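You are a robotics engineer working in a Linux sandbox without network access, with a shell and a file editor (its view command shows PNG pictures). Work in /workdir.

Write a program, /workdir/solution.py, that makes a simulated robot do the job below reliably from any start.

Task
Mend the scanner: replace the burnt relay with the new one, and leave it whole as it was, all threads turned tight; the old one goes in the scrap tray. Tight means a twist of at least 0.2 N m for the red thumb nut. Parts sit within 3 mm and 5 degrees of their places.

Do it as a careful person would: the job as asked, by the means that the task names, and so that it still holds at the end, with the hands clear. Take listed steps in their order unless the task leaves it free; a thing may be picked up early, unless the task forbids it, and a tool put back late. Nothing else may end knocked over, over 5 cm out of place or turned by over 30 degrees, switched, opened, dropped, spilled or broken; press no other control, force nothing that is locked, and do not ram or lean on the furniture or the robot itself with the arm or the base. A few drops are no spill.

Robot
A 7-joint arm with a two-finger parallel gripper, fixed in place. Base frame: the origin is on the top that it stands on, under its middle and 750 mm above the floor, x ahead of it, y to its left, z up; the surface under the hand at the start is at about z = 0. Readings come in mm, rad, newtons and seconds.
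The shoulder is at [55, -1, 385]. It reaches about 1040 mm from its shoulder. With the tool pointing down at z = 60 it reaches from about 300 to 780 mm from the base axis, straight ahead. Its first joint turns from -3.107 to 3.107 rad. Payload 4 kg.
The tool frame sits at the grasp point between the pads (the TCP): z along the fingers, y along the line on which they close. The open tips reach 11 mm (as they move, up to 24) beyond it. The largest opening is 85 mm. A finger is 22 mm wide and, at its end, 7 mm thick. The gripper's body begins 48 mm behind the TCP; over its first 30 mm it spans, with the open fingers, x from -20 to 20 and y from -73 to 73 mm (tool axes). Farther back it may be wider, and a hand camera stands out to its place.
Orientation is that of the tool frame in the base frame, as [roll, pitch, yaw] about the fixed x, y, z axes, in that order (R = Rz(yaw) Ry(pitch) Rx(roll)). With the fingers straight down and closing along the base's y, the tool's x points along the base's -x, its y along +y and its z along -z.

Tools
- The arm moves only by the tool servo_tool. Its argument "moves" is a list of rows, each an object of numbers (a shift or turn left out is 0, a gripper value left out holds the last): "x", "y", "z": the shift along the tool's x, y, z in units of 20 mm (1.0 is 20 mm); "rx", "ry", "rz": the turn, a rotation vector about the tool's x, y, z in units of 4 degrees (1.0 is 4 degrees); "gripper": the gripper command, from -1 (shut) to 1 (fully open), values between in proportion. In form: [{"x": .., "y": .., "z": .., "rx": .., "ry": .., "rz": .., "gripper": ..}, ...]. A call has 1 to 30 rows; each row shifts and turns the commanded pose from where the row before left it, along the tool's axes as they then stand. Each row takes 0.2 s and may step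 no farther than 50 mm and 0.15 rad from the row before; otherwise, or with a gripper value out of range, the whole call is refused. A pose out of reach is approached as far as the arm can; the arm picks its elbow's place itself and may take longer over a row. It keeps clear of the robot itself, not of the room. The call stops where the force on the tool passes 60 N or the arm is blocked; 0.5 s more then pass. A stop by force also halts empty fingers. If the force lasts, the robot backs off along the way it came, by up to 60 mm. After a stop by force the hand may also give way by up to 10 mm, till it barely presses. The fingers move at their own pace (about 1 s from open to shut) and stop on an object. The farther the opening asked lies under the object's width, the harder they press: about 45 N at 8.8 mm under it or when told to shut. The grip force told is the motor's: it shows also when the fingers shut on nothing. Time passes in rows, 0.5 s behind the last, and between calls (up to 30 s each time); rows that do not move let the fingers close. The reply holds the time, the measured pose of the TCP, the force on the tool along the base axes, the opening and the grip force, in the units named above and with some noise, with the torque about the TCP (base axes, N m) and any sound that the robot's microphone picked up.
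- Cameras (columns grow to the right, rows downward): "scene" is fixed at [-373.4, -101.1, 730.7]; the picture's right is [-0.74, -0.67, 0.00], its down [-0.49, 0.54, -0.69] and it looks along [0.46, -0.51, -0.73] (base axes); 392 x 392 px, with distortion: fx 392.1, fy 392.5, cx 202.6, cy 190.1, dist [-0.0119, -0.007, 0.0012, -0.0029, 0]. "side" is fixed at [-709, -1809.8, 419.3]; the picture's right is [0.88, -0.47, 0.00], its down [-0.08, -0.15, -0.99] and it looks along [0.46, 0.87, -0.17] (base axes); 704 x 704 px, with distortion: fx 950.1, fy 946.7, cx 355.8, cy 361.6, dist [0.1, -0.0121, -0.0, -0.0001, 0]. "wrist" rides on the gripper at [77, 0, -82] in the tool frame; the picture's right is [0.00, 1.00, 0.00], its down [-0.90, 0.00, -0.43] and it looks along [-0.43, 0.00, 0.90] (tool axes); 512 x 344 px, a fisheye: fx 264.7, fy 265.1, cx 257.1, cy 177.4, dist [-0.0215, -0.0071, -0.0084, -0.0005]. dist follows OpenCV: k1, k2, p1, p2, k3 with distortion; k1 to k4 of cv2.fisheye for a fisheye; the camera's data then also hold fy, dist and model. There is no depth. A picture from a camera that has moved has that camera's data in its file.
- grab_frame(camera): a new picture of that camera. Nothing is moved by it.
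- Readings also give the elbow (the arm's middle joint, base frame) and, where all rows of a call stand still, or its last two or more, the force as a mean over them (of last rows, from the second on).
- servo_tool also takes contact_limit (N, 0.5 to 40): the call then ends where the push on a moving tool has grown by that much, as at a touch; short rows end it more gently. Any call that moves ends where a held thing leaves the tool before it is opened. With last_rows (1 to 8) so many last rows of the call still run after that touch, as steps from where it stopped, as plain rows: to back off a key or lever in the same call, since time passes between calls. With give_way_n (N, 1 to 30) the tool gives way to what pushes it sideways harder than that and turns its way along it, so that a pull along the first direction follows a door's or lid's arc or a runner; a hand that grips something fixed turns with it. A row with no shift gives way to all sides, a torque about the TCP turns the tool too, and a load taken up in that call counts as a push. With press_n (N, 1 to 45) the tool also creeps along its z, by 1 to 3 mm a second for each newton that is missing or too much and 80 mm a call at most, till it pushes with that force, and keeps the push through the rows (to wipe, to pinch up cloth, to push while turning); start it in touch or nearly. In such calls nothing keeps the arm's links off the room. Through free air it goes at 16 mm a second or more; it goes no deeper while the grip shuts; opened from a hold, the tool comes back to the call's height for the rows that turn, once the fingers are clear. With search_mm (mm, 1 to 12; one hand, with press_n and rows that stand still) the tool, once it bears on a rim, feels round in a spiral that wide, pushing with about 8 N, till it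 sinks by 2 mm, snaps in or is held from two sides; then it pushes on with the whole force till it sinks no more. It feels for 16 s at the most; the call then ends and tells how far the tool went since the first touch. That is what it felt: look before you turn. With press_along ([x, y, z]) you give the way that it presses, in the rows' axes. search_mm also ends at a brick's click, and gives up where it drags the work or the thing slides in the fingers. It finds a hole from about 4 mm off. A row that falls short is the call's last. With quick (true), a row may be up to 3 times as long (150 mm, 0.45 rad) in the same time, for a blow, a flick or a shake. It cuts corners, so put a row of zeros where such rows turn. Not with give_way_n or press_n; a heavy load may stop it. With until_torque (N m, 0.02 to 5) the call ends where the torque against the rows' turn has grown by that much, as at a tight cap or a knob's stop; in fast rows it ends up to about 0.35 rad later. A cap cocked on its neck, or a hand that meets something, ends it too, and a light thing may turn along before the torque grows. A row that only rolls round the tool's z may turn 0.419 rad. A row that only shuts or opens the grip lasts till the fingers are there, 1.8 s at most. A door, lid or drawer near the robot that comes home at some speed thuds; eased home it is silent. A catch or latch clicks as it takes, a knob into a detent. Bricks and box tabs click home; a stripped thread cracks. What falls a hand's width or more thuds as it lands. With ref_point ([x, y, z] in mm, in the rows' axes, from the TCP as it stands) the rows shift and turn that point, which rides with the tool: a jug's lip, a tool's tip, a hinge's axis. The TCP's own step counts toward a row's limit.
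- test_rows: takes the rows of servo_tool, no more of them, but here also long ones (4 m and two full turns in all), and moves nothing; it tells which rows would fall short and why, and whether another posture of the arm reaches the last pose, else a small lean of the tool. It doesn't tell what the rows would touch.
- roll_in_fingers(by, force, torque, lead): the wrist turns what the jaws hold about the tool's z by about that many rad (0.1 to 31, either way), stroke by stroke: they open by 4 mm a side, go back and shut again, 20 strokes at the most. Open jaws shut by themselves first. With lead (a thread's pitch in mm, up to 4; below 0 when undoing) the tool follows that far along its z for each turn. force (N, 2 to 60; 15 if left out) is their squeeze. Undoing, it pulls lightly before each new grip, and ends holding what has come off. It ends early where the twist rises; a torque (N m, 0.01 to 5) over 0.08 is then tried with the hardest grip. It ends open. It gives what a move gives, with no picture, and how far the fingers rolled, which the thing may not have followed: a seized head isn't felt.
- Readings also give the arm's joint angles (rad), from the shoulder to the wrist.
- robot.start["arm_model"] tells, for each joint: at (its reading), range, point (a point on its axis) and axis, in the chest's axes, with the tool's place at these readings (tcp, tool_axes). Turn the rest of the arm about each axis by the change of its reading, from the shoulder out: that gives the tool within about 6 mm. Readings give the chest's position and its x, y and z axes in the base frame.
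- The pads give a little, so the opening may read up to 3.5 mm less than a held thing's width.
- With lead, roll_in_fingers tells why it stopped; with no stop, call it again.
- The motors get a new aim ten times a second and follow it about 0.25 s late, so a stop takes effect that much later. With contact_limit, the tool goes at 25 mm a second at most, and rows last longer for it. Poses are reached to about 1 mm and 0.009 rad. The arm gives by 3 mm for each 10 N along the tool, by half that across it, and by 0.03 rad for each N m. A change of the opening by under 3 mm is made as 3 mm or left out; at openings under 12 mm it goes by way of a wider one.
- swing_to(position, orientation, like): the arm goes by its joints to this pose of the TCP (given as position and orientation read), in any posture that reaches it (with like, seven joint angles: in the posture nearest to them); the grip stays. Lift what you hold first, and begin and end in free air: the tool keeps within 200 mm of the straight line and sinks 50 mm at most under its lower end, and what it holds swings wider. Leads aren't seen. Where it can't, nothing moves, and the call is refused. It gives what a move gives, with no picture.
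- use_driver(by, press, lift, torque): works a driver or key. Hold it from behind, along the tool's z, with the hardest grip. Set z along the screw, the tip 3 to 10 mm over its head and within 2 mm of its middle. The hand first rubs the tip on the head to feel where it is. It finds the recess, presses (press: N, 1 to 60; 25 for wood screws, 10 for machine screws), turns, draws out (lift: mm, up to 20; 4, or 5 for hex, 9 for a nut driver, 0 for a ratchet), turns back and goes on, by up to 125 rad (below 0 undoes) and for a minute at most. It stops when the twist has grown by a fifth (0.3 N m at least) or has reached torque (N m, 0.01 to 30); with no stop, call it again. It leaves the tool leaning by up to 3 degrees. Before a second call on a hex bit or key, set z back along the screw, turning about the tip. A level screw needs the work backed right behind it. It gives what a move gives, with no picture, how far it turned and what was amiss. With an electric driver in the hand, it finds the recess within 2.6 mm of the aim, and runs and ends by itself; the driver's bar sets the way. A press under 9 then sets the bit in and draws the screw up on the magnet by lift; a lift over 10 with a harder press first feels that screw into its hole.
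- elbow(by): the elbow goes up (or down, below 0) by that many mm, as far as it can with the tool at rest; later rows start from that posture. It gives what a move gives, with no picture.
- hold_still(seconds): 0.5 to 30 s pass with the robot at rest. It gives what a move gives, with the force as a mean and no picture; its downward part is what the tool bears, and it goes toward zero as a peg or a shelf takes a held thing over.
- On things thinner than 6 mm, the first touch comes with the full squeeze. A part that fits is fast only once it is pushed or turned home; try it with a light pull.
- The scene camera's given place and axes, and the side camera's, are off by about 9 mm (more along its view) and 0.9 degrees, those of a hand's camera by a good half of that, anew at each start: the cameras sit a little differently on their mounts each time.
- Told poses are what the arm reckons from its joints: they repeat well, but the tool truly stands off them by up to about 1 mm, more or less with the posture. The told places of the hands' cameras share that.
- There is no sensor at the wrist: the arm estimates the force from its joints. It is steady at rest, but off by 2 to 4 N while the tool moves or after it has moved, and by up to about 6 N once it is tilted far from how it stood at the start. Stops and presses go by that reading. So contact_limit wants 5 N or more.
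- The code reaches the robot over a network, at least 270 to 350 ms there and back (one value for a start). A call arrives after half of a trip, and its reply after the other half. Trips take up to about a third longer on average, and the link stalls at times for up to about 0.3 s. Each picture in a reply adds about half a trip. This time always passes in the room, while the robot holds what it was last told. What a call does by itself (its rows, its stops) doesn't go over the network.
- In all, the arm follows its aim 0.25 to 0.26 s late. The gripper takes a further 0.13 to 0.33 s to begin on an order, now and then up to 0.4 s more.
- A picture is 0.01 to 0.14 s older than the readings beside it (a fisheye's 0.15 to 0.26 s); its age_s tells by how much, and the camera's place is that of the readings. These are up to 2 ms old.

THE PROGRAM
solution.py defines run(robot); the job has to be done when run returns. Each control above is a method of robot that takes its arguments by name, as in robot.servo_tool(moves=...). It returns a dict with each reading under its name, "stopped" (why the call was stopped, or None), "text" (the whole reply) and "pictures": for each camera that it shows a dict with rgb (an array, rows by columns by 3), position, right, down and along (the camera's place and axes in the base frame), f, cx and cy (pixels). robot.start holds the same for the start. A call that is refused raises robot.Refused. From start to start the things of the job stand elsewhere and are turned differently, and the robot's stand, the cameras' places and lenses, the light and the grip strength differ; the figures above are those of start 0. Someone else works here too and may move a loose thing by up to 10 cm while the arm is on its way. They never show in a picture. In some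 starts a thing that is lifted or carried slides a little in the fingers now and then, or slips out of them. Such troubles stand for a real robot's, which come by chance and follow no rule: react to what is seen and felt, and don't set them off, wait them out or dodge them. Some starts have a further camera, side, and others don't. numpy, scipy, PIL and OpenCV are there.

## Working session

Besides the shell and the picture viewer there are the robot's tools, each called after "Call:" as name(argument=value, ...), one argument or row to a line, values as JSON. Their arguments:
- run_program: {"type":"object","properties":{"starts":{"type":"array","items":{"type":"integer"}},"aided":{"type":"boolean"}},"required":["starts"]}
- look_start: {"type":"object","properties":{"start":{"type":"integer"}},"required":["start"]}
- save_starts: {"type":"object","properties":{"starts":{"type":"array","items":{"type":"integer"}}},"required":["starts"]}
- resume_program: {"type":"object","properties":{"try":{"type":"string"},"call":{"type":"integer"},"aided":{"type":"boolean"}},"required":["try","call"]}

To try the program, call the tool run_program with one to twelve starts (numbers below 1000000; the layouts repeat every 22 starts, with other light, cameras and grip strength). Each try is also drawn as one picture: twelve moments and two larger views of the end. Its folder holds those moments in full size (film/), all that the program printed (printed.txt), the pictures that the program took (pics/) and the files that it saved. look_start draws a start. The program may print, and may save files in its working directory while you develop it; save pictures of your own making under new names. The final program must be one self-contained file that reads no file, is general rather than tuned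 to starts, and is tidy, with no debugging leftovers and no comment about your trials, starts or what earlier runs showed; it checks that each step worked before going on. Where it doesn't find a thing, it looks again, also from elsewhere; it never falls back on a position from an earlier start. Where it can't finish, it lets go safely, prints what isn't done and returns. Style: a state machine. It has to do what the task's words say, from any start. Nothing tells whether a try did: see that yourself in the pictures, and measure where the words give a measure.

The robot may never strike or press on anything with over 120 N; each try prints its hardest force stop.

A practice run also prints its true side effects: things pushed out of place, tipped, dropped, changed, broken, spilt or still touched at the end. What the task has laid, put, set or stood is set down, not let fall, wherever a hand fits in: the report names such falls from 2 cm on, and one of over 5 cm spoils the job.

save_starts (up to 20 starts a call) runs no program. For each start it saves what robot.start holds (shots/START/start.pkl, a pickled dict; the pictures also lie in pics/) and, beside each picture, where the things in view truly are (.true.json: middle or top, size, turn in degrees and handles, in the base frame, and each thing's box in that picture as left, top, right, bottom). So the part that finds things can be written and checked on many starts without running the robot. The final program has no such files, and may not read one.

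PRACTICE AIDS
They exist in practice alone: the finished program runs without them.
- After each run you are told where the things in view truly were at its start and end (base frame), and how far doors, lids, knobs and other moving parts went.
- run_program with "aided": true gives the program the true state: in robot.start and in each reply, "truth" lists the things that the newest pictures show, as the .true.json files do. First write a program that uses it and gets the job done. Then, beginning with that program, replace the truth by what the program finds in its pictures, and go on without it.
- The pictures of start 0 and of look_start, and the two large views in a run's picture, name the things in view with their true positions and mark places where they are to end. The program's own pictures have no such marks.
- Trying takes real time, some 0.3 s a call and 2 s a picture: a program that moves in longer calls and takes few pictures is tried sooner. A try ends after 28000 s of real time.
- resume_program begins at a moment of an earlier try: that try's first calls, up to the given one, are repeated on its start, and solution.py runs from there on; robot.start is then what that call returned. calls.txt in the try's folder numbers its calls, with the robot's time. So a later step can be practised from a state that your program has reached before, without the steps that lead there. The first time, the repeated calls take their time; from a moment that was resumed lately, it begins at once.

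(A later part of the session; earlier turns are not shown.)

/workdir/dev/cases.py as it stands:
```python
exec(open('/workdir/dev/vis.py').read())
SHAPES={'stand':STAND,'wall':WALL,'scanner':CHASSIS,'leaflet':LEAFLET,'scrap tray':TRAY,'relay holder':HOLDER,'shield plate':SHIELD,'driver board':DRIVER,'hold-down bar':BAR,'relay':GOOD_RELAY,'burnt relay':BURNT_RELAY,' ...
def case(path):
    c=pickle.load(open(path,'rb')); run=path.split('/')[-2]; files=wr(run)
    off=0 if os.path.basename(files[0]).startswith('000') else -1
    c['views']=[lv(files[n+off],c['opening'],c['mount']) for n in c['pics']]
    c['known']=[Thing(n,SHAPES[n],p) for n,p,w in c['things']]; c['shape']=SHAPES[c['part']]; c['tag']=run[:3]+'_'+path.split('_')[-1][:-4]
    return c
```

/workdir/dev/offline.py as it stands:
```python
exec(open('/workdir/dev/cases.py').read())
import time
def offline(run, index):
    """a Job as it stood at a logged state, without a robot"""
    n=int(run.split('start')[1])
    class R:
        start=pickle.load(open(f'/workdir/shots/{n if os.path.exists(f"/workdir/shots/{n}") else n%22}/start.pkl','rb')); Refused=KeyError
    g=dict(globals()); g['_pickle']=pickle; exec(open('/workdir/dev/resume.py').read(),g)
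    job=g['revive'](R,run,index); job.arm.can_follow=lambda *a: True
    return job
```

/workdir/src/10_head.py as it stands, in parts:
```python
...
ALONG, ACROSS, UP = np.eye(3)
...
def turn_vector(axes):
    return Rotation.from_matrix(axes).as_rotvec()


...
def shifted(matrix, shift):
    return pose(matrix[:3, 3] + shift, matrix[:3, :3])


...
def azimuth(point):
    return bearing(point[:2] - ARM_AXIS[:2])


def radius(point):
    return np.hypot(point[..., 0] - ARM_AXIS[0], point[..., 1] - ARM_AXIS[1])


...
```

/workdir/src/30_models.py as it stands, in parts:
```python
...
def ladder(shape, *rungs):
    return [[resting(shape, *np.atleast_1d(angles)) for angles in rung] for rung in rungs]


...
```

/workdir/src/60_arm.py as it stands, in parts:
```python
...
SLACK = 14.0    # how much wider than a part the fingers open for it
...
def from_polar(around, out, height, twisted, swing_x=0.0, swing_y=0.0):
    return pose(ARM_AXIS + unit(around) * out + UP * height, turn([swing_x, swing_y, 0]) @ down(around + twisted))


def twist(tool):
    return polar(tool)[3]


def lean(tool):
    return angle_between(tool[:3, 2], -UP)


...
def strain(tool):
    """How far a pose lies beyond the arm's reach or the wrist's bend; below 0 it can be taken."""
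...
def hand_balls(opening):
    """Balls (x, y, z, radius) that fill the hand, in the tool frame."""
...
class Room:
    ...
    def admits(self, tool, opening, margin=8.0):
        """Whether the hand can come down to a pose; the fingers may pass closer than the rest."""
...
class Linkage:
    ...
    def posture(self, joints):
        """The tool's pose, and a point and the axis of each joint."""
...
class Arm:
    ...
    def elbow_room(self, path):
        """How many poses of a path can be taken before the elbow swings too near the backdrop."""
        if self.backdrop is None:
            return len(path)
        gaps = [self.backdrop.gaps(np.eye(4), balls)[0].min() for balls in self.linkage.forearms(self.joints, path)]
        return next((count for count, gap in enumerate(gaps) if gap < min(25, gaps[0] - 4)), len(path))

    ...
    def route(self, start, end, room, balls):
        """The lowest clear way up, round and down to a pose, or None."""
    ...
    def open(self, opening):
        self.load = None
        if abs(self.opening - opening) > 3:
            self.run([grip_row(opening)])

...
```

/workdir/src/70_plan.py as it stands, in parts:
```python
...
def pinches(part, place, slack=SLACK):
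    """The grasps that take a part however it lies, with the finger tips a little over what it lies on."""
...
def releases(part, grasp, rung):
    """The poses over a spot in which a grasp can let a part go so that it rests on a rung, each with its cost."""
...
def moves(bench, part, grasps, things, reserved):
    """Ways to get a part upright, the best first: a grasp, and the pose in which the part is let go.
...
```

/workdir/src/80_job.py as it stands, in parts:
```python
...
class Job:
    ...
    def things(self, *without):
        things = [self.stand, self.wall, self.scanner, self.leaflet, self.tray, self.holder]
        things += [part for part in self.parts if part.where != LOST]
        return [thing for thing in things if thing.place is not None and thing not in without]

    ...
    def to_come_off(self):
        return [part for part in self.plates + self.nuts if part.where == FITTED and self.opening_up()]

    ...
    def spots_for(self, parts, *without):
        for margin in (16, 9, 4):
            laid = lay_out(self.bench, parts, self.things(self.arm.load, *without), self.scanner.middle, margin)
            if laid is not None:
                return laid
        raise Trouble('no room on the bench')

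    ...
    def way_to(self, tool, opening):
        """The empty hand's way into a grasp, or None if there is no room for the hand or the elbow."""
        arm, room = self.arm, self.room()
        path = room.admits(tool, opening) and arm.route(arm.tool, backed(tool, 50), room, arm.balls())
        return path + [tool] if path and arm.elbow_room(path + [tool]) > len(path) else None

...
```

Call:
run_program(
  starts=[15,44,45,47,48,49,50,51],
)

```text
start 15: the program ran to its end; ended at 1331 s after 521 calls; force stops 0; side effects: none; picture: runs/028_start15/film.png
truly, at the start (base frame, mm): relay scanner middle [260.0, 297.0, 54.0], turned 132.0 degrees; orange hold-down bar middle [260.0, 297.0, 63.0], turned 132.0 degrees; driver board middle [260.0, 297.0, 81.0], turned 132.0 degrees; shield plate middle [260.0, 297.0, 101.0], turned 132.0 degrees; blue relay middle [296.0, 257.0, 39.0], turned 132.0 degrees; blue relay middle [272.0, 284.0, 39.0], turned 132.0 degrees; new relay middle [321.0, 632.0, 8.0], turned 56.0 degrees; blue relay middle [224.0, 337.0, 39.0], turned 132.0 degrees; red thumb nut middle [319.0, 232.0, 103.0], turned 132.0 degrees; red thumb nut middle [201.0, 363.0, 103.0], turned 132.0 degrees; burnt relay middle [248.0, 311.0, 39.0], turned 132.0 degrees; scrap tray top [203.0, 510.0, 4.0], turned -163.0 degrees; scrap tray middle [203.0, 510.0, 15.0], turned -163.0 degrees; scanner leaflet middle [13.0, 482.0, 133.0], turned 91.0 degrees
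truly, at the end (base frame, mm): relay scanner middle [260.0, 297.0, 54.0], turned 132.0 degrees; orange hold-down bar middle [260.0, 297.0, 63.0], turned 132.0 degrees; driver board middle [260.0, 298.0, 81.0], turned 132.0 degrees; shield plate middle [259.0, 298.0, 101.0], turned 132.0 degrees; blue relay middle [296.0, 257.0, 39.0], turned 132.0 degrees; blue relay middle [272.0, 284.0, 39.0], turned 132.0 degrees; new relay middle [248.0, 311.0, 39.0], turned 133.0 degrees; blue relay middle [224.0, 337.0, 39.0], turned 132.0 degrees; red thumb nut middle [319.0, 232.0, 103.0], turned 121.0 degrees; red thumb nut middle [201.0, 363.0, 103.0], turned 125.0 degrees; burnt relay middle [203.0, 510.0, 20.0], turned 74.0 degrees; scrap tray top [203.0, 510.0, 4.0], turned -163.0 degrees; scrap tray middle [203.0, 510.0, 15.0], turned -163.0 degrees; scanner leaflet middle [13.0, 482.0, 133.0], turned 91.0 degrees
lift_off: the driver board slipped out of the fingers
Done: the new relay is in, the scanner is closed and the burnt relay is in the scrap tray.

start 44: the program ran to its end; ended at 1207 s after 509 calls; force stops 0; side effects: none; picture: runs/028_start44/film.png
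truly, at the start (base frame, mm): relay scanner middle [9.0, -340.0, 54.0], turned -146.0 degrees; orange hold-down bar middle [9.0, -340.0, 63.0], turned -146.0 degrees; driver board middle [9.0, -340.0, 81.0], turned -146.0 degrees; shield plate middle [9.0, -340.0, 101.0], turned -146.0 degrees; blue relay middle [54.0, -310.0, 39.0], turned -146.0 degrees; blue relay middle [24.0, -330.0, 39.0], turned -146.0 degrees; new relay middle [47.0, -735.0, 8.0], turned 50.0 degrees; blue relay middle [-36.0, -370.0, 39.0], turned -146.0 degrees; red thumb nut middle [82.0, -292.0, 103.0], turned -146.0 degrees; red thumb nut middle [-64.0, -389.0, 103.0], turned -146.0 degrees; burnt relay middle [-6.0, -350.0, 39.0], turned -146.0 degrees; scrap tray top [55.0, -563.0, 4.0], turned 145.0 degrees; relay holder middle [-79.0, -667.0, 8.0], turned -82.0 degrees; scrap tray middle [55.0, -563.0, 15.0], turned 145.0 degrees
truly, at the end (base frame, mm): relay scanner middle [9.0, -340.0, 54.0], turned -146.0 degrees; orange hold-down bar middle [8.0, -340.0, 63.0], turned -146.0 degrees; driver board middle [9.0, -341.0, 81.0], turned -146.0 degrees; shield plate middle [9.0, -340.0, 101.0], turned -146.0 degrees; blue relay middle [54.0, -310.0, 39.0], turned -146.0 degrees; blue relay middle [24.0, -330.0, 39.0], turned -146.0 degrees; new relay middle [-6.0, -351.0, 39.0], turned -146.0 degrees; blue relay middle [-36.0, -370.0, 39.0], turned -146.0 degrees; red thumb nut middle [82.0, -291.0, 103.0], turned -145.0 degrees; red thumb nut middle [-64.0, -389.0, 103.0], turned -170.0 degrees; burnt relay middle [54.0, -563.0, 20.0], turned -90.0 degrees; scrap tray top [55.0, -563.0, 4.0], turned 145.0 degrees; scrap tray middle [55.0, -563.0, 15.0], turned 145.0 degrees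; scanner leaflet middle [302.0, -521.0, 133.0], turned -90.0 degrees; relay holder middle [-79.0, -667.0, 8.0], turned -82.0 degrees
Done: the new relay is in, the scanner is closed and the burnt relay is in the scrap tray.

start 45: the program ran to its end; ended at 65 s after 24 calls; force stops 0; side effects: none; picture: runs/028_start45/film.png
truly, at the start (base frame, mm): relay scanner middle [70.0, 316.0, 54.0], turned 29.0 degrees; orange hold-down bar middle [70.0, 316.0, 63.0], turned 29.0 degrees; driver board middle [70.0, 316.0, 81.0], turned 29.0 degrees; shield plate middle [70.0, 316.0, 101.0], turned 29.0 degrees; blue relay middle [22.0, 290.0, 39.0], turned 29.0 degrees; blue relay middle [54.0, 307.0, 39.0], turned 29.0 degrees; new relay middle [228.0, 758.0, 8.0], turned -151.0 degrees; blue relay middle [117.0, 342.0, 39.0], turned 29.0 degrees; red thumb nut middle [-8.0, 274.0, 103.0], turned 29.0 degrees; red thumb nut middle [147.0, 358.0, 103.0], turned 29.0 degrees; burnt relay middle [85.0, 325.0, 39.0], turned 29.0 degrees; scrap tray top [2.0, 546.0, 4.0], turned -75.0 degrees; relay holder middle [150.0, 564.0, 8.0], turned 72.0 degrees; scrap tray middle [2.0, 546.0, 15.0], turned -75.0 degrees; scanner leaflet middle [-181.0, 563.0, 133.0], turned 90.0 degrees
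truly, at the end (base frame, mm): relay scanner middle [70.0, 316.0, 54.0], turned 29.0 degrees; orange hold-down bar middle [70.0, 316.0, 63.0], turned 29.0 degrees; driver board middle [70.0, 316.0, 81.0], turned 29.0 degrees; shield plate middle [70.0, 316.0, 101.0], turned 29.0 degrees; blue relay middle [22.0, 290.0, 39.0], turned 29.0 degrees; blue relay middle [54.0, 307.0, 39.0], turned 29.0 degrees; new relay middle [228.0, 758.0, 8.0], turned -151.0 degrees; blue relay middle [117.0, 342.0, 39.0], turned 29.0 degrees; red thumb nut middle [-8.0, 274.0, 103.0], turned 29.0 degrees; red thumb nut middle [147.0, 358.0, 103.0], turned 29.0 degrees; burnt relay middle [85.0, 325.0, 39.0], turned 29.0 degrees; scrap tray top [2.0, 546.0, 4.0], turned -75.0 degrees; scrap tray middle [2.0, 546.0, 15.0], turned -75.0 degrees; scanner leaflet middle [-181.0, 563.0, 133.0], turned 90.0 degrees; relay holder middle [150.0, 564.0, 8.0], turned 72.0 degrees
set_right: no clear way
set_right: no clear way
set_right: no clear way
set_right: no clear way
set_right: no clear way
set_right: no clear way
Not finished: the new relay is not in the scanner; the burnt relay is not in the scrap tray.

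start 47: the program ran to its end; ended at 1245 s after 540 calls; force stops 0; side effects: none; picture: runs/028_start47/film.png
truly, at the start (base frame, mm): relay scanner middle [339.0, -141.0, 54.0], turned 9.0 degrees; orange hold-down bar middle [340.0, -141.0, 63.0], turned 9.0 degrees; driver board middle [340.0, -141.0, 81.0], turned 9.0 degrees; shield plate middle [340.0, -141.0, 101.0], turned 9.0 degrees; blue relay middle [286.0, -150.0, 39.0], turned 9.0 degrees; blue relay middle [322.0, -144.0, 39.0], turned 9.0 degrees; new relay middle [627.0, -268.0, 13.0], turned -34.0 degrees; blue relay middle [393.0, -133.0, 39.0], turned 9.0 degrees; red thumb nut middle [253.0, -155.0, 103.0], turned 9.0 degrees; red thumb nut middle [426.0, -127.0, 103.0], turned 9.0 degrees; burnt relay middle [357.0, -138.0, 39.0], turned 9.0 degrees; scrap tray top [609.0, -68.0, 4.0], turned -111.0 degrees
truly, at the end (base frame, mm): relay scanner middle [340.0, -141.0, 54.0], turned 9.0 degrees; orange hold-down bar middle [340.0, -142.0, 63.0], turned 9.0 degrees; driver board middle [339.0, -142.0, 81.0], turned 9.0 degrees; shield plate middle [340.0, -141.0, 101.0], turned 9.0 degrees; blue relay middle [286.0, -150.0, 39.0], turned 9.0 degrees; blue relay middle [322.0, -144.0, 39.0], turned 9.0 degrees; new relay middle [358.0, -139.0, 39.0], turned -171.0 degrees; blue relay middle [393.0, -133.0, 39.0], turned 9.0 degrees; red thumb nut middle [253.0, -155.0, 103.0], turned -5.0 degrees; red thumb nut middle [427.0, -127.0, 103.0], turned 12.0 degrees; burnt relay middle [610.0, -68.0, 20.0], turned -7.0 degrees; scrap tray top [609.0, -68.0, 4.0], turned -111.0 degrees; scanner leaflet middle [440.0, 128.0, 133.0], turned 0.0 degrees; scrap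 tray middle [609.0, -68.0, 15.0], turned -111.0 degrees; relay holder middle [605.0, -236.0, 8.0], turned -34.0 degrees
set_right: the new relay is no longer where it was
Done: the new relay is in, the scanner is closed and the burnt relay is in the scrap tray.

start 48: the program ran to its end; ended at 1292 s after 533 calls; force stops 0; side effects: none; picture: runs/028_start48/film.png
truly, at the start (base frame, mm): relay scanner middle [368.0, 172.0, 54.0], turned 101.0 degrees; orange hold-down bar middle [368.0, 172.0, 63.0], turned 101.0 degrees; driver board middle [368.0, 172.0, 81.0], turned 101.0 degrees; shield plate middle [368.0, 172.0, 101.0], turned 101.0 degrees; blue relay middle [378.0, 119.0, 39.0], turned 101.0 degrees; blue relay middle [371.0, 154.0, 39.0], turned 101.0 degrees; new relay middle [381.0, 375.0, 8.0], turned -50.0 degrees; blue relay middle [357.0, 225.0, 39.0], turned 101.0 degrees; red thumb nut middle [385.0, 86.0, 103.0], turned 101.0 degrees; red thumb nut middle [350.0, 258.0, 103.0], turned 101.0 degrees; burnt relay middle [364.0, 190.0, 39.0], turned 101.0 degrees; scrap tray top [501.0, 480.0, 4.0], turned -124.0 degrees; relay holder middle [480.0, 333.0, 8.0], turned 21.0 degrees; scanner leaflet middle [222.0, 469.0, 133.0], turned 47.0 degrees; scrap tray middle [501.0, 480.0, 15.0], turned -124.0 degrees
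truly, at the end (base frame, mm): relay scanner middle [368.0, 172.0, 54.0], turned 101.0 degrees; orange hold-down bar middle [368.0, 172.0, 63.0], turned 101.0 degrees; driver board middle [368.0, 173.0, 81.0], turned 101.0 degrees; shield plate middle [367.0, 171.0, 101.0], turned 101.0 degrees; blue relay middle [378.0, 119.0, 39.0], turned 101.0 degrees; blue relay middle [371.0, 154.0, 39.0], turned 101.0 degrees; new relay middle [364.0, 190.0, 39.0], turned -79.0 degrees; blue relay middle [357.0, 225.0, 39.0], turned 101.0 degrees; red thumb nut middle [385.0, 86.0, 103.0], turned 134.0 degrees; red thumb nut middle [350.0, 258.0, 103.0], turned 125.0 degrees; burnt relay middle [501.0, 481.0, 20.0], turned 48.0 degrees; scrap tray top [501.0, 481.0, 4.0], turned -124.0 degrees; relay holder middle [480.0, 333.0, 8.0], turned 21.0 degrees; scanner leaflet middle [222.0, 469.0, 133.0], turned 47.0 degrees; scrap tray middle [501.0, 481.0, 15.0], turned -124.0 degrees
fetch: the hold-down bar is no longer where it was
Done: the new relay is in, the scanner is closed and the burnt relay is in the scrap tray.

start 49: the program ran to its end; ended at 1130 s after 502 calls; force stops 0; side effects: none; picture: runs/028_start49/film.png
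truly, at the start (base frame, mm): relay scanner middle [362.0, -96.0, 54.0], turned -5.0 degrees; orange hold-down bar middle [362.0, -96.0, 63.0], turned -5.0 degrees; driver board middle [362.0, -96.0, 81.0], turned -5.0 degrees; shield plate middle [362.0, -96.0, 101.0], turned -5.0 degrees; blue relay middle [308.0, -91.0, 39.0], turned -5.0 degrees; blue relay middle [344.0, -95.0, 39.0], turned -5.0 degrees; new relay middle [557.0, -61.0, 8.0], turned -109.0 degrees; blue relay middle [416.0, -101.0, 39.0], turned -5.0 degrees; red thumb nut middle [275.0, -89.0, 103.0], turned -5.0 degrees; red thumb nut middle [450.0, -103.0, 103.0], turned -5.0 degrees; burnt relay middle [380.0, -98.0, 39.0], turned -5.0 degrees; scrap tray top [667.0, -26.0, 4.0], turned -2.0 degrees; relay holder middle [658.0, -223.0, 8.0], turned -14.0 degrees
truly, at the end (base frame, mm): relay scanner middle [362.0, -97.0, 54.0], turned -5.0 degrees; orange hold-down bar middle [362.0, -97.0, 63.0], turned -5.0 degrees; driver board middle [363.0, -97.0, 81.0], turned -5.0 degrees; shield plate middle [362.0, -97.0, 101.0], turned -5.0 degrees; blue relay middle [308.0, -93.0, 39.0], turned -5.0 degrees; blue relay middle [344.0, -95.0, 39.0], turned -5.0 degrees; new relay middle [380.0, -99.0, 39.0], turned 176.0 degrees; blue relay middle [416.0, -101.0, 39.0], turned -5.0 degrees; red thumb nut middle [274.0, -90.0, 103.0], turned 48.0 degrees; red thumb nut middle [450.0, -104.0, 103.0], turned 26.0 degrees; burnt relay middle [668.0, -26.0, 20.0], turned -3.0 degrees; scrap tray top [667.0, -26.0, 4.0], turned -2.0 degrees; scanner leaflet middle [481.0, 174.0, 133.0], turned 1.0 degrees; scrap tray middle [667.0, -26.0, 15.0], turned -2.0 degrees; relay holder middle [658.0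, -223.0, 8.0], turned -14.0 degrees
Done: the new relay is in, the scanner is closed and the burnt relay is in the scrap tray.

start 50: the program ran to its end; ended at 4430 s after 1434 calls; force stops 0; side effects: none; picture: runs/028_start50/film.png
truly, at the start (base frame, mm): relay scanner middle [386.0, 195.0, 54.0], turned 100.0 degrees; orange hold-down bar middle [386.0, 195.0, 63.0], turned 100.0 degrees; driver board middle [386.0, 195.0, 81.0], turned 100.0 degrees; shield plate middle [386.0, 195.0, 101.0], turned 100.0 degrees; blue relay middle [395.0, 141.0, 39.0], turned 100.0 degrees; blue relay middle [389.0, 177.0, 39.0], turned 100.0 degrees; new relay middle [677.0, 298.0, 8.0], turned -108.0 degrees; blue relay middle [377.0, 248.0, 39.0], turned 100.0 degrees; red thumb nut middle [401.0, 108.0, 103.0], turned 100.0 degrees; red thumb nut middle [371.0, 281.0, 103.0], turned 100.0 degrees; burnt relay middle [383.0, 212.0, 39.0], turned 100.0 degrees; scrap tray top [495.0, 390.0, 4.0], turned 129.0 degrees; scanner leaflet middle [234.0, 409.0, 133.0], turned 46.0 degrees; scrap tray middle [495.0, 390.0, 15.0], turned 129.0 degrees
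truly, at the end (base frame, mm): relay scanner middle [386.0, 195.0, 54.0], turned 100.0 degrees; orange hold-down bar middle [386.0, 195.0, 63.0], turned 100.0 degrees; driver board middle [386.0, 195.0, 81.0], turned 100.0 degrees; shield plate middle [386.0, 195.0, 101.0], turned 100.0 degrees; blue relay middle [395.0, 141.0, 39.0], turned 100.0 degrees; blue relay middle [389.0, 177.0, 39.0], turned 100.0 degrees; new relay middle [543.0, 149.0, 8.0], turned -46.0 degrees; blue relay middle [377.0, 248.0, 39.0], turned 100.0 degrees; red thumb nut middle [401.0, 108.0, 103.0], turned 100.0 degrees; red thumb nut middle [371.0, 281.0, 103.0], turned 100.0 degrees; burnt relay middle [383.0, 212.0, 39.0], turned 100.0 degrees; scrap tray top [495.0, 390.0, 4.0], turned 129.0 degrees; scrap tray middle [495.0, 390.0, 15.0], turned 129.0 degrees; relay holder middle [623.0, 482.0, 8.0], turned 9.0 degrees; scanner leaflet middle [234.0, 409.0, 133.0], turned 46.0 degrees
Not finished: the new relay is not in the scanner; the burnt relay is not in the scrap tray.

start 51: the program ran to its end; ended at 4426 s after 1448 calls; force stops 0; side effects: none; picture: runs/028_start51/film.png
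truly, at the start (base frame, mm): relay scanner middle [355.0, 116.0, 54.0], turned -14.0 degrees; orange hold-down bar middle [355.0, 116.0, 63.0], turned -14.0 degrees; driver board middle [355.0, 116.0, 81.0], turned -14.0 degrees; shield plate middle [355.0, 116.0, 101.0], turned -14.0 degrees; blue relay middle [302.0, 129.0, 39.0], turned -14.0 degrees; blue relay middle [337.0, 120.0, 39.0], turned -14.0 degrees; new relay middle [619.0, 343.0, 8.0], turned -106.0 degrees; blue relay middle [407.0, 102.0, 39.0], turned -14.0 degrees; red thumb nut middle [270.0, 137.0, 103.0], turned -14.0 degrees; red thumb nut middle [440.0, 94.0, 103.0], turned -14.0 degrees; burnt relay middle [372.0, 111.0, 39.0], turned -14.0 degrees; scrap tray top [433.0, 322.0, 4.0], turned 47.0 degrees
truly, at the end (base frame, mm): relay scanner middle [355.0, 116.0, 54.0], turned -14.0 degrees; orange hold-down bar middle [355.0, 116.0, 63.0], turned -14.0 degrees; driver board middle [355.0, 116.0, 81.0], turned -14.0 degrees; shield plate middle [355.0, 116.0, 101.0], turned -14.0 degrees; blue relay middle [302.0, 129.0, 39.0], turned -14.0 degrees; blue relay middle [337.0, 120.0, 39.0], turned -14.0 degrees; new relay middle [518.0, 197.0, 8.0], turned -45.0 degrees; blue relay middle [407.0, 102.0, 39.0], turned -14.0 degrees; red thumb nut middle [270.0, 137.0, 103.0], turned -14.0 degrees; red thumb nut middle [440.0, 94.0, 103.0], turned -14.0 degrees; burnt relay middle [372.0, 111.0, 39.0], turned -14.0 degrees; scrap tray top [433.0, 322.0, 4.0], turned 47.0 degrees; scrap tray middle [433.0, 322.0, 15.0], turned 47.0 degrees; relay holder middle [566.0, 408.0, 8.0], turned 26.0 degrees; scanner leaflet middle [254.0, 430.0, 133.0], turned 46.0 degrees
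Not finished: the new relay is not in the scanner; the burnt relay is not in the scrap tray.
```

```bash
cd /workdir && sed -n 14,70p runs/028_start45/log.txt | cut -c1-190; echo; grep -n '^==' runs/028_start50/log.txt | head -12; grep -n '^==' runs/028_start51/log.txt | head -8
```

```text
    pic 5 look_from<find_scanner op85.1
  34 look_from<find_scanner [ 71.  314.5 179.9] tw135 ln0.1 F[0.3, -3.1, -0.2] Tz-0.01 op85.1 g0.0 q3=-0.62 q6=0.56  
  35 raise_elbow<look_from<find_scanner [ 70.8 314.6 180.3] tw135 ln0.1 F[0.6, -2.9, -0.7] Tz0.07 op85.1 g0.2 q3=-0.46 q6=0.52  out of reach, approached as far as the arm can: row 1
    pic 6 look_from<find_scanner op85.1
    mount [-2.85 -2.74 -6.54 -0.34  0.15 -0.23] q0.82 at [ 69.53 316.25   0.     0.     0.    28.83]
    mount [-2.85 -2.74 -6.54 -0.34  0.15 -0.23] q0.82 at [ 69.53 316.25   0.     0.     0.    28.83]
    locate LEAFLET spot<survey q0.98 at [-85.1  562.57   0.     0.     0.    90.09]
    locate TRAY spot<survey q0.85 at [  1.89 546.37   0.     0.     0.   105.28]
    locate HOLDER spot<survey q0.95 at [149.69 564.19   0.     0.     0.    72.37]
    locate GOOD_RELAY spot<survey q0.36 at [ 45.42 565.28  13.9   90.     0.    17.62]
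== set_right new relay
  49 look_from<overview<find [ 76.8 560.1 333.5] tw0 ln14.7 F[0.6, -4.0, 0.2] Tz0.02 op85.1 g0.0 q3=-0.10 q6=0.91 eg314 
    pic 7 look_from<overview<find op85.1
  53 look_from<overview<find [ 69.9 329.9 334.7] tw0 ln15.1 F[-1.0, -1.3, -0.5] Tz-0.05 op85.1 g0.1 q3=-0.16 q6=0.73 eg292 
    pic 8 look_from<overview<find op85.1
    locate GOOD_RELAY spot<find<set_right q0.26 at [  49.42  548.58   31.    180.      0.   -174.36]
  57 look_from<overview<find [-11.1 555.6 334.6] tw30 ln14.8 F[0.6, -3.1, 0.1] Tz-0.16 op85.1 g0.0 q3=-0.28 q6=0.96 eg312 
    pic 9 look_from<overview<find op85.1
  60 look_from<overview<find [ 18.2 327.2 335.1] tw30 ln15.2 F[0.9, -1.0, -0.1] Tz-0.12 op85.1 g0.0 q3=-0.33 q6=0.80 eg295 
    pic 10 look_from<overview<find op85.1
    locate GOOD_RELAY spot<find<set_right q0.78 at [215.26 752.6    7.95 -29.88  90.     0.  ]
!! set_right: no clear way
== set_right new relay
!! set_right: no clear way
== set_right new relay
!! set_right: no clear way
== set_right new relay
!! set_right: no clear way
== set_right new relay
!! set_right: no clear way
== set_right new relay
!! set_right: no clear way
  65 feel<draw_up<withdraw [ 18.2 327.2 335.1] tw30 ln15.1 F[0.7, -1.4, 0.5] Tz-0.11 op85.1 g0.0 q3=-0.32 q6=0.80 eg295 

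25:== set_right new relay
47:== lay_down new relay
56:== set_right new relay
81:== lay_down new relay
90:== set_right new relay
114:== lay_down new relay
123:== set_right new relay
147:== lay_down new relay
156:== set_right new relay
180:== lay_down new relay
189:== set_right new relay
213:== lay_down new relay
24:== set_right new relay
46:== lay_down new relay
55:== set_right new relay
79:== lay_down new relay
88:== set_right new relay
112:== lay_down new relay
121:== set_right new relay
146:== lay_down new relay
```

```bash
cd /workdir && sed -n 18,110p runs/028_start50/log.txt | grep -v 'pic ' | cut -c1-180
```

```text
    mount [ 1.7  -0.49  3.46 -0.29 -0.    0.1 ] q0.83 at [386.59 195.04   0.     0.     0.   -80.31]
    mount [ 1.7  -0.49  3.46 -0.29 -0.    0.1 ] q0.83 at [386.59 195.04   0.     0.     0.   -80.31]
    locate LEAFLET spot<survey q0.99 at [304.61 343.72   0.     0.     0.    46.39]
    locate TRAY spot<survey q0.85 at [495.81 390.55   0.     0.     0.   128.96]
    locate HOLDER spot<survey q0.97 at [ 623.56  482.63    0.      0.      0.   -170.45]
    locate GOOD_RELAY spot<survey q0.93 at [673.32 283.62   7.95 -72.22  90.     0.  ]
== set_right new relay
  48 look_from<look_closely<find [621.1 321.9 104.7] tw135 ln0.3 F[-1.4, 2.0, -0.2] Tz0.06 op85.3 g0.0 q3=-0.27 q6=1.07 eg253 
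  53 look_from<look_closely<find [644.5 327.4 106.1] tw45 ln0.0 F[-0.5, 1.3, 0.3] Tz-0.14 op85.3 g0.3 q3=0.07 q6=1.13 eg236 
  57 look_from<look_closely<find [678.3 258.1 106.1] tw-45 ln0.4 F[-1.1, 1.5, 0.7] Tz-0.21 op85.3 g0.0 q3=0.37 q6=1.15 eg231 
  61 look_from<look_closely<find [659.4 244.6 105.4] tw-135 ln0.2 F[-0.5, 1.4, -0.9] Tz-0.01 op85.3 g0.0 q3=0.67 q6=1.16 eg229 
  63 raise_elbow<look_from<look_closely [659.8 245.5 106.8] tw-135 ln0.2 F[0.0, 1.3, -1.1] Tz-0.32 op85.3 g0.0 q3=0.30 q6=1.07 eg254 out of reach, approached as far as the arm can:
    locate GOOD_RELAY spot<look_closely<find q0.84 at [672.54 283.5    9.56  82.47 -88.88 169.65]
    can_follow plan_move<set_right True
  95 reach_for<pick_up<set_right [676.4 301.8  77.5] tw-134 ln1.1 F[-0.3, 1.8, 1.0] Tz-0.14 op85.3 g0.1 q3=0.30 q6=1.14 eg205 
  97 open<reach_for<pick_up [676.4 301.9  78. ] tw-134 ln1.2 F[-0.3, 1.8, 0.8] Tz-0.16 op41.6 g0.1 q3=0.30 q6=1.13 eg205 
    fit GOOD_RELAY make_sure_of<reach_for<pick_up q0.88 d[-0.    0.31  0.73  0.5   0.01 -0.  ] at [672.47 284.29   8.2  -82.47  88.88 -10.85]
  100 feel<lower<reach_for [678.6 301.   32.3] tw-134 ln1.1 F[0.0, 0.1, -0.1] Tz-0.03 op41.6 g0.1 q3=0.30 q6=1.08 eg209 
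  102 steer<reach_for<pick_up [678.2 302.   29.7] tw-134 ln1.2 F[-0.4, 1.6, 0.2] Tz-0.05 op41.6 g0.0 q3=0.30 q6=1.08 eg210 
    fit GOOD_RELAY make_sure_of<reach_for<pick_up q0.86 d[-0.    0.15  0.96  0.33  0.01 -0.  ] at [672.69 284.46   8.2  -82.47  88.88 -10.68]
  104 take<pick_up<set_right [678.4 301.9  30.2] tw-134 ln1.2 F[-0.1, 0.8, 1.6] Tz-0.08 op27.9 g43.9 q3=0.30 q6=1.08 eg210 
  105 feel<draw_up<pick_up [677.5 301.   44.2] tw-134 ln1.2 F[0.0, 0.8, -1.4] Tz-0.37 op27.9 g43.4 q3=0.30 q6=1.09 eg208 
== lay_down new relay
    can_follow plan_move<lay_down True
  110 set_down<leave_on_bench<lay_down [540.  153.4  74.8] tw-64 ln0.2 F[0.1, 1.8, 0.5] Tz-0.02 op27.9 g44.0 q3=-0.01 q6=0.58 eg298 
    fit GOOD_RELAY measure_in_hand<set_down<leave_on_bench q0.85 d[ 0.   -0.34  1.06 -0.05  0.44  0.02] at [ 552.72  140.27   52.82 -178.87   89.65  -44.7 ]
    in hand new relay ok=True q0.85 d[-1.06 -0.35  0.  ] [-0.02  0.44 -0.05] now [18.21  0.07 22.03] at [ 552.72  140.27   52.82 -178.87   89.65  -44.7 ]
  114 feel<lower<set_down [540.6 152.8  30. ] tw-63 ln0.2 F[-0.2, 1.8, 1.6] Tz-0.08 op27.9 g43.8 q3=-0.01 q6=0.50 eg298 stopped in row 11: TOUCH row's line, as far along as the too
  115 open<let_go<leave_on_bench [540.5 152.3  29.9] tw-63 ln0.2 F[0.2, 1.3, 0.4] Tz-0.1 op42.8 g0.0 q3=-0.01 q6=0.50 eg298 
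  117 leave_on_bench<lay_down [539.9 152.   75.1] tw-63 ln0.2 F[-0.3, 0.7, -2.0] Tz-0.18 op42.8 g0.1 q3=-0.01 q6=0.58 eg300 
== set_right new relay
  121 look_from<look_closely<find [512.9  99.6 106. ] tw-135 ln0.2 F[-2.2, 1.2, 0.3] Tz-0.13 op42.8 g0.2 q3=0.32 q6=0.61 eg285 
  125 look_from<look_closely<find [593.5 126.4 105.8] tw-45 ln0.3 F[0.0, 1.6, 0.2] Tz-0.3 op42.8 g0.1 q3=-0.07 q6=0.75 eg329 
  129 look_from<look_closely<find [568.1 206.7 105.6] tw45 ln0.0 F[0.2, 0.2, 0.5] Tz-0.12 op42.8 g0.0 q3=-0.48 q6=0.84 eg308 
  131 raise_elbow<look_from<look_closely [568.  206.8 105.7] tw45 ln0.0 F[-0.7, 0.0, 0.0] Tz-0.07 op42.8 g0.1 q3=-0.26 q6=0.78 eg296 out of reach, approached as far as the arm can:
  135 look_from<look_closely<find [486.5 181.9 106.7] tw135 ln0.1 F[-2.1, 2.3, 2.1] Tz-0.05 op42.8 g0.2 q3=-0.62 q6=0.72 eg291 
  137 raise_elbow<look_from<look_closely [486.4 181.5 106.3] tw135 ln0.0 F[-0.6, 0.3, -0.3] Tz-0.31 op42.8 g0.1 q3=-0.25 q6=0.58 eg285 out of reach, approached as far as the arm ca
    locate GOOD_RELAY spot<look_closely<find q0.87 at [554.17 139.2    9.26 -44.62 -89.77  -0.69]
    can_follow plan_move<set_right True
  175 reach_for<pick_up<set_right [540.6 151.4  82.3] tw-63 ln0.3 F[-0.2, 0.8, -1.1] Tz-0.16 op42.8 g0.1 q3=0.62 q6=0.77 eg240 
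  176 reach_for<pick_up<set_right [540.7 152.4  75.1] tw-63 ln0.1 F[-0.8, 0.1, 0.5] Tz-0.06 op42.8 g0.1 q3=0.61 q6=0.75 eg234 
    fit GOOD_RELAY make_sure_of<reach_for<pick_up q0.90 d[ 0.    0.28  0.72  0.25 -0.   -0.  ] at [553.46 139.52   7.97  44.62  89.77 179.06]
  179 feel<lower<reach_for [540.7 151.6  28.7] tw-63 ln0.2 F[-1.0, -0.5, 0.1] Tz-0.07 op42.8 g0.1 q3=0.57 q6=0.69 eg234 
  180 steer<reach_for<pick_up [540.5 153.6  25.8] tw-63 ln0.4 F[-0.9, 0.7, -0.7] Tz-0.07 op42.8 g0.1 q3=0.58 q6=0.68 eg230 
  182 steer<reach_for<pick_up [541.4 151.8  25.7] tw-63 ln0.1 F[-1.0, 1.2, 0.5] Tz-0.18 op42.8 g0.0 q3=0.57 q6=0.68 eg235 
  183 steer<reach_for<pick_up [540.8 153.1  25.5] tw-63 ln0.1 F[-0.8, 1.2, 0.6] Tz-0.19 op42.8 g0.0 q3=0.57 q6=0.68 eg234 
    fit GOOD_RELAY make_sure_of<reach_for<pick_up q0.79 d[ 0.    0.28  0.88 -0.02  0.    0.  ] at [553.35 139.63   7.97  44.62  89.77 179.33]
  185 take<pick_up<set_right [540.5 153.7  25.4] tw-63 ln0.4 F[-1.3, 2.6, -0.1] Tz-0.16 op27.9 g44.3 q3=0.57 q6=0.68 eg231 
  186 feel<draw_up<pick_up [540.6 153.7  40. ] tw-63 ln0.3 F[0.5, 0.1, -1.4] Tz-0.25 op27.9 g44.2 q3=0.59 q6=0.70 eg229 
== lay_down new relay
    can_follow plan_move<lay_down True
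  189 set_down<leave_on_bench<lay_down [539.9 152.8  70.4] tw-63 ln0.3 F[-1.1, 1.6, -1.4] Tz-0.2 op27.9 g43.5 q3=0.62 q6=0.75 eg230 
    fit GOOD_RELAY measure_in_hand<set_down<leave_on_bench q0.81 d[ 0.01 -0.35  1.15 -0.02  0.37 -0.  ] at [553.03 139.39  52.96 168.18  89.79 -57.11]
    in hand new relay ok=True q0.81 d[-1.15 -0.35 -0.  ] [ 0.    0.37 -0.02] now [18.72  0.07 17.49] at [553.03 139.39  52.96 168.18  89.79 -57.11]
  193 feel<lower<set_down [540.  150.7  24.5] tw-63 ln0.4 F[-0.4, 0.7, 1.4] Tz-0.13 op27.9 g44.5 q3=0.56 q6=0.67 eg235 stopped in row 11: TOUCH row's line, as far along as the tool
  194 open<let_go<leave_on_bench [539.7 151.8  24.7] tw-63 ln0.4 F[-0.2, 1.5, 0.4] Tz-0.16 op42.8 g0.1 q3=0.56 q6=0.67 eg233 
  196 leave_on_bench<lay_down [540.8 152.1  69.8] tw-63 ln0.4 F[0.1, 0.6, -0.3] Tz-0.32 op42.8 g0.1 q3=0.61 q6=0.74 eg230 
== set_right new relay
  200 look_from<look_closely<find [511.9  97.7 106.5] tw-135 ln0.1 F[-1.6, 1.2, -0.6] Tz-0.13 op42.8 g0.0 q3=0.94 q6=0.91 eg223 
  202 raise_elbow<look_from<look_closely [512.   97.  105.4] tw-135 ln0.1 F[0.4, 1.5, -0.8] Tz-0.16 op42.8 g0.1 q3=0.21 q6=0.57 eg288 out of reach, approached as far as the arm can
  207 look_from<look_closely<find [592.3 123.2 105.9] tw-45 ln0.1 F[-1.3, 2.2, 0.0] Tz-0.05 op42.8 g0.1 q3=-0.19 q6=0.77 eg326 
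  211 look_from<look_closely<find [567.  204.4 105.9] tw45 ln0.2 F[-0.1, 0.7, 0.7] Tz-0.1 op42.8 g0.0 q3=-0.59 q6=0.88 eg317 
  213 raise_elbow<look_from<look_closely [567.2 204.2 106.3] tw45 ln0.2 F[-0.3, 1.3, -1.0] Tz-0.06 op42.8 g0.0 q3=-0.26 q6=0.78 eg298 out of reach, approached as far as the arm can
  217 look_from<look_closely<find [486.3 177.3 105.9] tw135 ln0.2 F[-0.5, 1.8, 0.6] Tz-0.15 op42.8 g0.1 q3=-0.62 q6=0.71 eg291 
  219 raise_elbow<look_from<look_closely [486.3 177.5 106.2] tw135 ln0.2 F[-0.1, 1.1, 0.8] Tz0.06 op42.8 g0.0 q3=-0.25 q6=0.57 eg286 out of reach, approached as far as the arm can:
    locate GOOD_RELAY spot<look_closely<find q0.84 at [553.98 137.65   9.08 -27.54  89.4  106.85]
    can_follow plan_move<set_right True
  256 reach_for<pick_up<set_right [540.9 150.6  82.5] tw-63 ln0.3 F[-1.0, 1.1, -0.6] Tz-0.37 op42.8 g0.1 q3=0.61 q6=0.75 eg241 
  257 reach_for<pick_up<set_right [540.9 150.7  75.3] tw-63 ln0.3 F[-1.7, 0.2, 0.2] Tz-0.18 op42.8 g0.1 q3=0.60 q6=0.74 eg236 
    fit GOOD_RELAY make_sure_of<reach_for<pick_up q0.89 d[ 0.    0.5   0.53  0.13  0.   -0.  ] at [553.26 137.68   7.95 -27.54  89.4  106.71]
  260 feel<lower<reach_for [540.  151.5  29. ] tw-63 ln0.3 F[-1.3, 2.0, -0.6] Tz0.11 op42.8 g0.0 q3=0.56 q6=0.67 eg235 
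  261 steer<reach_for<pick_up [541.  151.2  25.7] tw-63 ln0.4 F[-0.8, 0.4, 1.2] Tz0.06 op42.8 g0.1 q3=0.56 q6=0.67 eg236 
```

```bash
cd /workdir && cat dev/resume.py && cat > /tmp/o.py <<'EOF'
exec(open('/workdir/dev/offline.py').read())
job=offline('028_start50',3); part=job.new
print(vec(part.place), vec(job.arm.tool), job.arm.joints)
t=time.time()
al=[g for s in (SLACK,SLACK/2) for g in pinches(part,part.place,s)]
grasps=[g for g in al if job.way_to(part.place@g.tool,g.opening)]
print(len(al),len(grasps),time.time()-t)
room=job.room()
for g in al:
    T=part.place@g.tool
    if lean(T)>35 and g.opening>g.width+10: print(g.width,round(lean(T)),round(twist(T)),T[:3,3],round(strain(T)),room.admits(T,g.opening),bool(job.way_to(T,g.opening)), [round(c) for c,_ in releases(part,g,part.kind.ladder[0])])
EOF
python /tmp/o.py
```

```text
# ================= development: revive a Job from an earlier try
import glob as _glob, json as _json
from PIL import Image as _Image
def _load_view(path, opening, mount):
    p = _json.load(open(path[:-4] + '.json')); p['rgb'] = np.array(_Image.open(path).convert('RGB'))
    d = _pickle.load(open('/workdir/shots/0/start.pkl', 'rb')); w = d['pictures']['wrist']
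    tic = inverse(pose(w['position'], np.array([w[k] for k in ('right', 'down', 'along')]).T)) @ pose(d['position'], Rotation.from_euler('xyz', d['orientation']).as_matrix())
    return View(p, View(p).told @ tic, opening, mount)
def _restore(job, record):
    known = list(record[3]); job.arm.mount = record[2]
    for thing in [job.stand, job.wall, job.scanner, job.leaflet, job.tray, job.holder] + job.parts:
        if known and (known[0][0] == thing.name or (known[0][0] == 'burnt relay' and thing in job.relays)):
            name, thing.place, where = known.pop(0)
            if where: thing.where = where
            if name == 'burnt relay': job.burnt = thing
        elif thing in job.parts and thing.place is not None: thing.where = LOST
def revive(robot, run, index):
    job = Job(robot); records = _pickle.load(open(f'/workdir/runs/{run}/states.pkl', 'rb'))
    _restore(job, records[0])
    views = [_load_view(p, 85, job.arm.mount) for p in sorted(_glob.glob(f'/workdir/runs/{run}/pics/*wrist.png'))[1:7]]
    job.bench = Bench(views, job.leaflet.place, front_edge(views[:2], job.leaflet.place, job.things(job.stand, job.wall)), job.things())
    for record in records[:index + 1]: _restore(job, record)
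    job.arm.backdrop = Room([job.leaflet, job.wall])
    if job.burnt:
        job.burnt.name, job.new.seat = 'burnt relay', job.burnt.seat
        for relay in job.relays: relay.shape = BURNT_RELAY if relay is job.burnt else GOOD_RELAY
    for part in job.parts:
        part.askew = part.where == LOST
        if part.where == HELD: part.in_hand = inverse(job.arm.tool) @ part.place; job.arm.load, job.arm.pinch, job.part = part, job.arm.opening, part
    job.tight = {nut for nut in job.nuts if nut.where == FITTED}
    return job
def _snapshot(job, tag, views):
    _pickle.dump(dict(mount=job.arm.mount, pics=[v.number for v in views], opening=job.arm.opening, part=job.part.name, last=job.part.place,
                      things=[(t.name, t.place, getattr(t, 'where', None)) for t in job.things(job.part)]), open(f'case_{tag}.pkl', 'wb'))
[554.29 139.23  22.57  16.13  89.83 150.82] [ 458.1   220.1   343.6  -179.91   -0.11  179.91] [ 0.14  0.46 -0.55  1.54  0.25  1.21  2.41]
168 122 12.041066408157349
27.8 52 -62 [548.34 145.27  39.69] -19 True False []
27.8 45 -62 [547.58 146.04  40.93] -28 True True []
27.8 38 -62 [546.72 146.9   41.82] -37 True True []
27.8 38 -64 [535.16 158.59  41.82] -72 True True [80, 80]
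27.8 45 -64 [534.3  159.46  40.93] -66 True True [45, 45]
27.8 52 -64 [533.54 160.22  39.69] -59 False False [32, 32]
27.8 52 116 [533.54 160.22  39.69] -59 False False [32, 32]
27.8 45 116 [534.3  159.46  40.93] -66 False False [45, 45]
27.8 38 116 [535.16 158.59  41.82] -72 False False [60, 60]
27.8 38 118 [546.72 146.9   41.82] -37 True True []
27.8 45 118 [547.58 146.04  40.93] -28 True True []
27.8 52 118 [548.34 145.27  39.69] -19 True False []
31 52 -152 [536.1  142.96  39.57] -48 False False []
31 45 -152 [536.85 143.71  40.79] -59 False False []
31 38 -152 [537.71 144.55  41.65] -71 True True []
31 38 -153 [549.16 155.87  41.65] -16 True False []
31 45 -153 [550.01 156.72  40.79] 12 False False []
31 52 -153 [550.76 157.46  39.57] 42 False False []
31 52 27 [550.76 157.46  39.57] 42 False False []
31 45 27 [550.01 156.72  40.79] 12 False False []
31 38 27 [549.16 155.87  41.65] -16 True False []
31 38 28 [537.71 144.55  41.65] -71 False False []
31 45 28 [536.85 143.71  40.79] -59 False False []
31 52 28 [536.1  142.96  39.57] -48 False False []
```

```bash
cd /workdir && cat > /tmp/o.py <<'EOF'
exec(open('/workdir/dev/offline.py').read())
job=offline('028_start50',2); part=job.new; arm=job.arm
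print(vec(part.place), vec(job.arm.tool), job.arm.joints)
arm.tool=from_polar(azimuth(np.array([486.4,181.5])),radius(np.array([486.4,181.5])),106,135)
arm.joints=np.array([0.5,0.6,-0.25,1.9,0.1,0.58,2.3])
for _ in range(30):
    tool, points, axes = arm.linkage.posture(arm.joints)
    slopes = np.vstack([np.cross(axes, tool[:3, 3] - points).T / 1000, axes.T])
    miss = np.append((arm.tool - tool)[:3, 3] / 1000, turn_vector(arm.tool[:3, :3] @ tool[:3, :3].T))
    arm.joints=arm.joints+0.4*np.linalg.lstsq(slopes, miss, rcond=0.003)[0]
print(arm.joints); arm.opening=42.8
al=[g for s in (SLACK,SLACK/2) for g in pinches(part,part.place,s)]
grasps=[g for g in al if job.way_to(part.place@g.tool,g.opening)]
print(len(al),len(grasps))
room=job.room()
for g in al:
    T=part.place@g.tool; r=[round(c) for c,_ in releases(part,g,part.kind.ladder[0])]
    if r and g.opening>g.width+10: print(g.width,round(lean(T)),round(twist(T)),T[:3,3],round(strain(T)),room.admits(T,g.opening),bool(job.way_to(T,g.opening)), r)
reserved=job.spots_for(job.to_come_off(),part); room=job.room(part)
for i,(grasp,goal) in enumerate(itertools.islice(moves(job.bench,part,grasps,job.things(part),reserved),40)):
    take,put=part.place@grasp.tool,goal@grasp.tool
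    onward=arm.route(shifted(take,UP*45),shifted(put,UP*45),room,hand_balls(grasp.opening))
    there=job.way_to(take,grasp.opening)
    print(i,round(goal[2,2],2),round(lean(take)),round(twist(take)),'put',put[:3,3],round(lean(put)),round(twist(put)),bool(onward), onward and (arm.elbow_room(there+onward+[put]),len(there),len(there+onward)+1))
EOF
python /tmp/o.py
```

```text
[ 553.28  139.85    7.95 -134.39   90.      0.  ] [ 458.1   220.1   343.6  -179.91   -0.11  179.91] [ 0.14  0.46 -0.55  1.54  0.25  1.21  2.41]
[ 0.35  0.79 -0.08  1.8   0.11  0.56  2.26]
168 128
27.8 38 -64 [534.24 159.3   27.17] -73 True False [82, 82]
27.8 45 -64 [533.38 160.17  26.29] -66 True False [45, 45]
27.8 52 -64 [532.63 160.94  25.04] -59 False False [32, 32]
27.8 52 116 [532.63 160.94  25.04] -59 False False [32, 32]
27.8 45 116 [533.38 160.17  26.29] -66 False False [45, 45]
27.8 38 116 [534.24 159.3   27.17] -73 False False [60, 60]
0 0.0 0 -63 put [540.   152.    25.35] 0 -63 True (37, 33, 37)
1 0.0 0 -63 put [540.   104.    25.35] 0 -73 True (39, 33, 39)
2 0.0 0 -63 put [540.   200.    25.35] 0 -68 True (39, 33, 39)
3 0.0 0 -63 put [540.   152.    25.35] 0 -108 True (43, 33, 43)
4 0.0 0 -63 put [540.   152.    28.35] 0 -63 True (37, 33, 37)
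5 0.0 0 -63 put [540.   104.    28.35] 0 -73 True (39, 33, 39)
6 0.0 0 -63 put [540.   200.    28.35] 0 -68 True (39, 33, 39)
7 0.0 0 -63 put [540.   152.    28.35] 0 -108 True (43, 33, 43)
8 0.0 0 117 put [540.   152.    25.35] 0 57 True (22, 10, 22)
9 0.0 0 117 put [540.   128.    25.35] 0 44 True (24, 10, 24)
10 0.0 0 117 put [540.   176.    25.35] 0 69 True (20, 10, 20)
11 0.0 0 117 put [540.   104.    25.35] 0 47 True (24, 10, 24)
12 0.0 0 117 put [540.   152.    28.35] 0 57 True (22, 10, 22)
13 0.0 0 117 put [540.   128.    28.35] 0 44 True (24, 10, 24)
14 0.0 0 117 put [540.   176.    28.35] 0 69 True (20, 10, 20)
15 0.0 0 117 put [540.   104.    28.35] 0 47 True (24, 10, 24)
16 0.0 0 -63 put [540.   152.    31.85] 0 -63 True (37, 33, 37)
17 0.0 0 -63 put [540.   104.    31.85] 0 -73 True (39, 33, 39)
18 0.0 0 -63 put [540.   200.    31.85] 0 -68 True (39, 33, 39)
19 0.0 0 -63 put [540.   152.    31.85] 0 -108 True (43, 33, 43)
20 0.0 0 117 put [540.   152.    31.85] 0 57 True (22, 10, 22)
21 0.0 0 117 put [540.   128.    31.85] 0 44 True (24, 10, 24)
22 0.0 0 117 put [540.   176.    31.85] 0 69 True (20, 10, 20)
23 0.0 0 117 put [540.   104.    31.85] 0 47 True (24, 10, 24)
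24 0.0 0 -153 put [540.94 131.37  25.08] 0 -31 True (63, 44, 63)
25 0.0 0 -153 put [540.04 179.5   25.08] 0 -21 True (65, 44, 65)
26 0.0 0 -153 put [542.45 149.5   25.08] 0 -153 True (48, 44, 48)
27 0.0 0 -153 put [539.13 179.39  25.08] 0 -6 True (67, 44, 67)
28 0.0 0 -153 put [540.94 131.37  28.08] 0 -31 True (63, 44, 63)
29 0.0 0 -153 put [540.04 179.5   28.08] 0 -21 True (65, 44, 65)
30 0.0 0 -153 put [542.45 149.5   28.08] 0 -153 True (48, 44, 48)
31 0.0 0 -153 put [539.13 179.39  28.08] 0 -6 True (67, 44, 67)
32 0.0 0 27 put [541.72 148.95  25.08] 0 12 True (28, 22, 28)
33 0.0 0 27 put [540.87 124.61  25.08] 0 0 True (30, 22, 30)
34 0.0 0 27 put [540.87 100.61  25.08] 0 3 True (30, 22, 30)
35 0.0 0 27 put [517.72 220.95  25.08] 0 4 True (28, 22, 28)
36 0.0 0 27 put [541.72 148.95  28.08] 0 12 True (28, 22, 28)
37 0.0 0 27 put [540.87 124.61  28.08] 0 0 True (30, 22, 30)
38 0.0 0 27 put [540.87 100.61  28.08] 0 3 True (30, 22, 30)
39 0.0 0 27 put [517.72 220.95  28.08] 0 4 True (28, 22, 28)<sys>:0: UserWarning: Gimbal lock detected. Setting third angle to zero since it is not possible to uniquely determine all angles.
```

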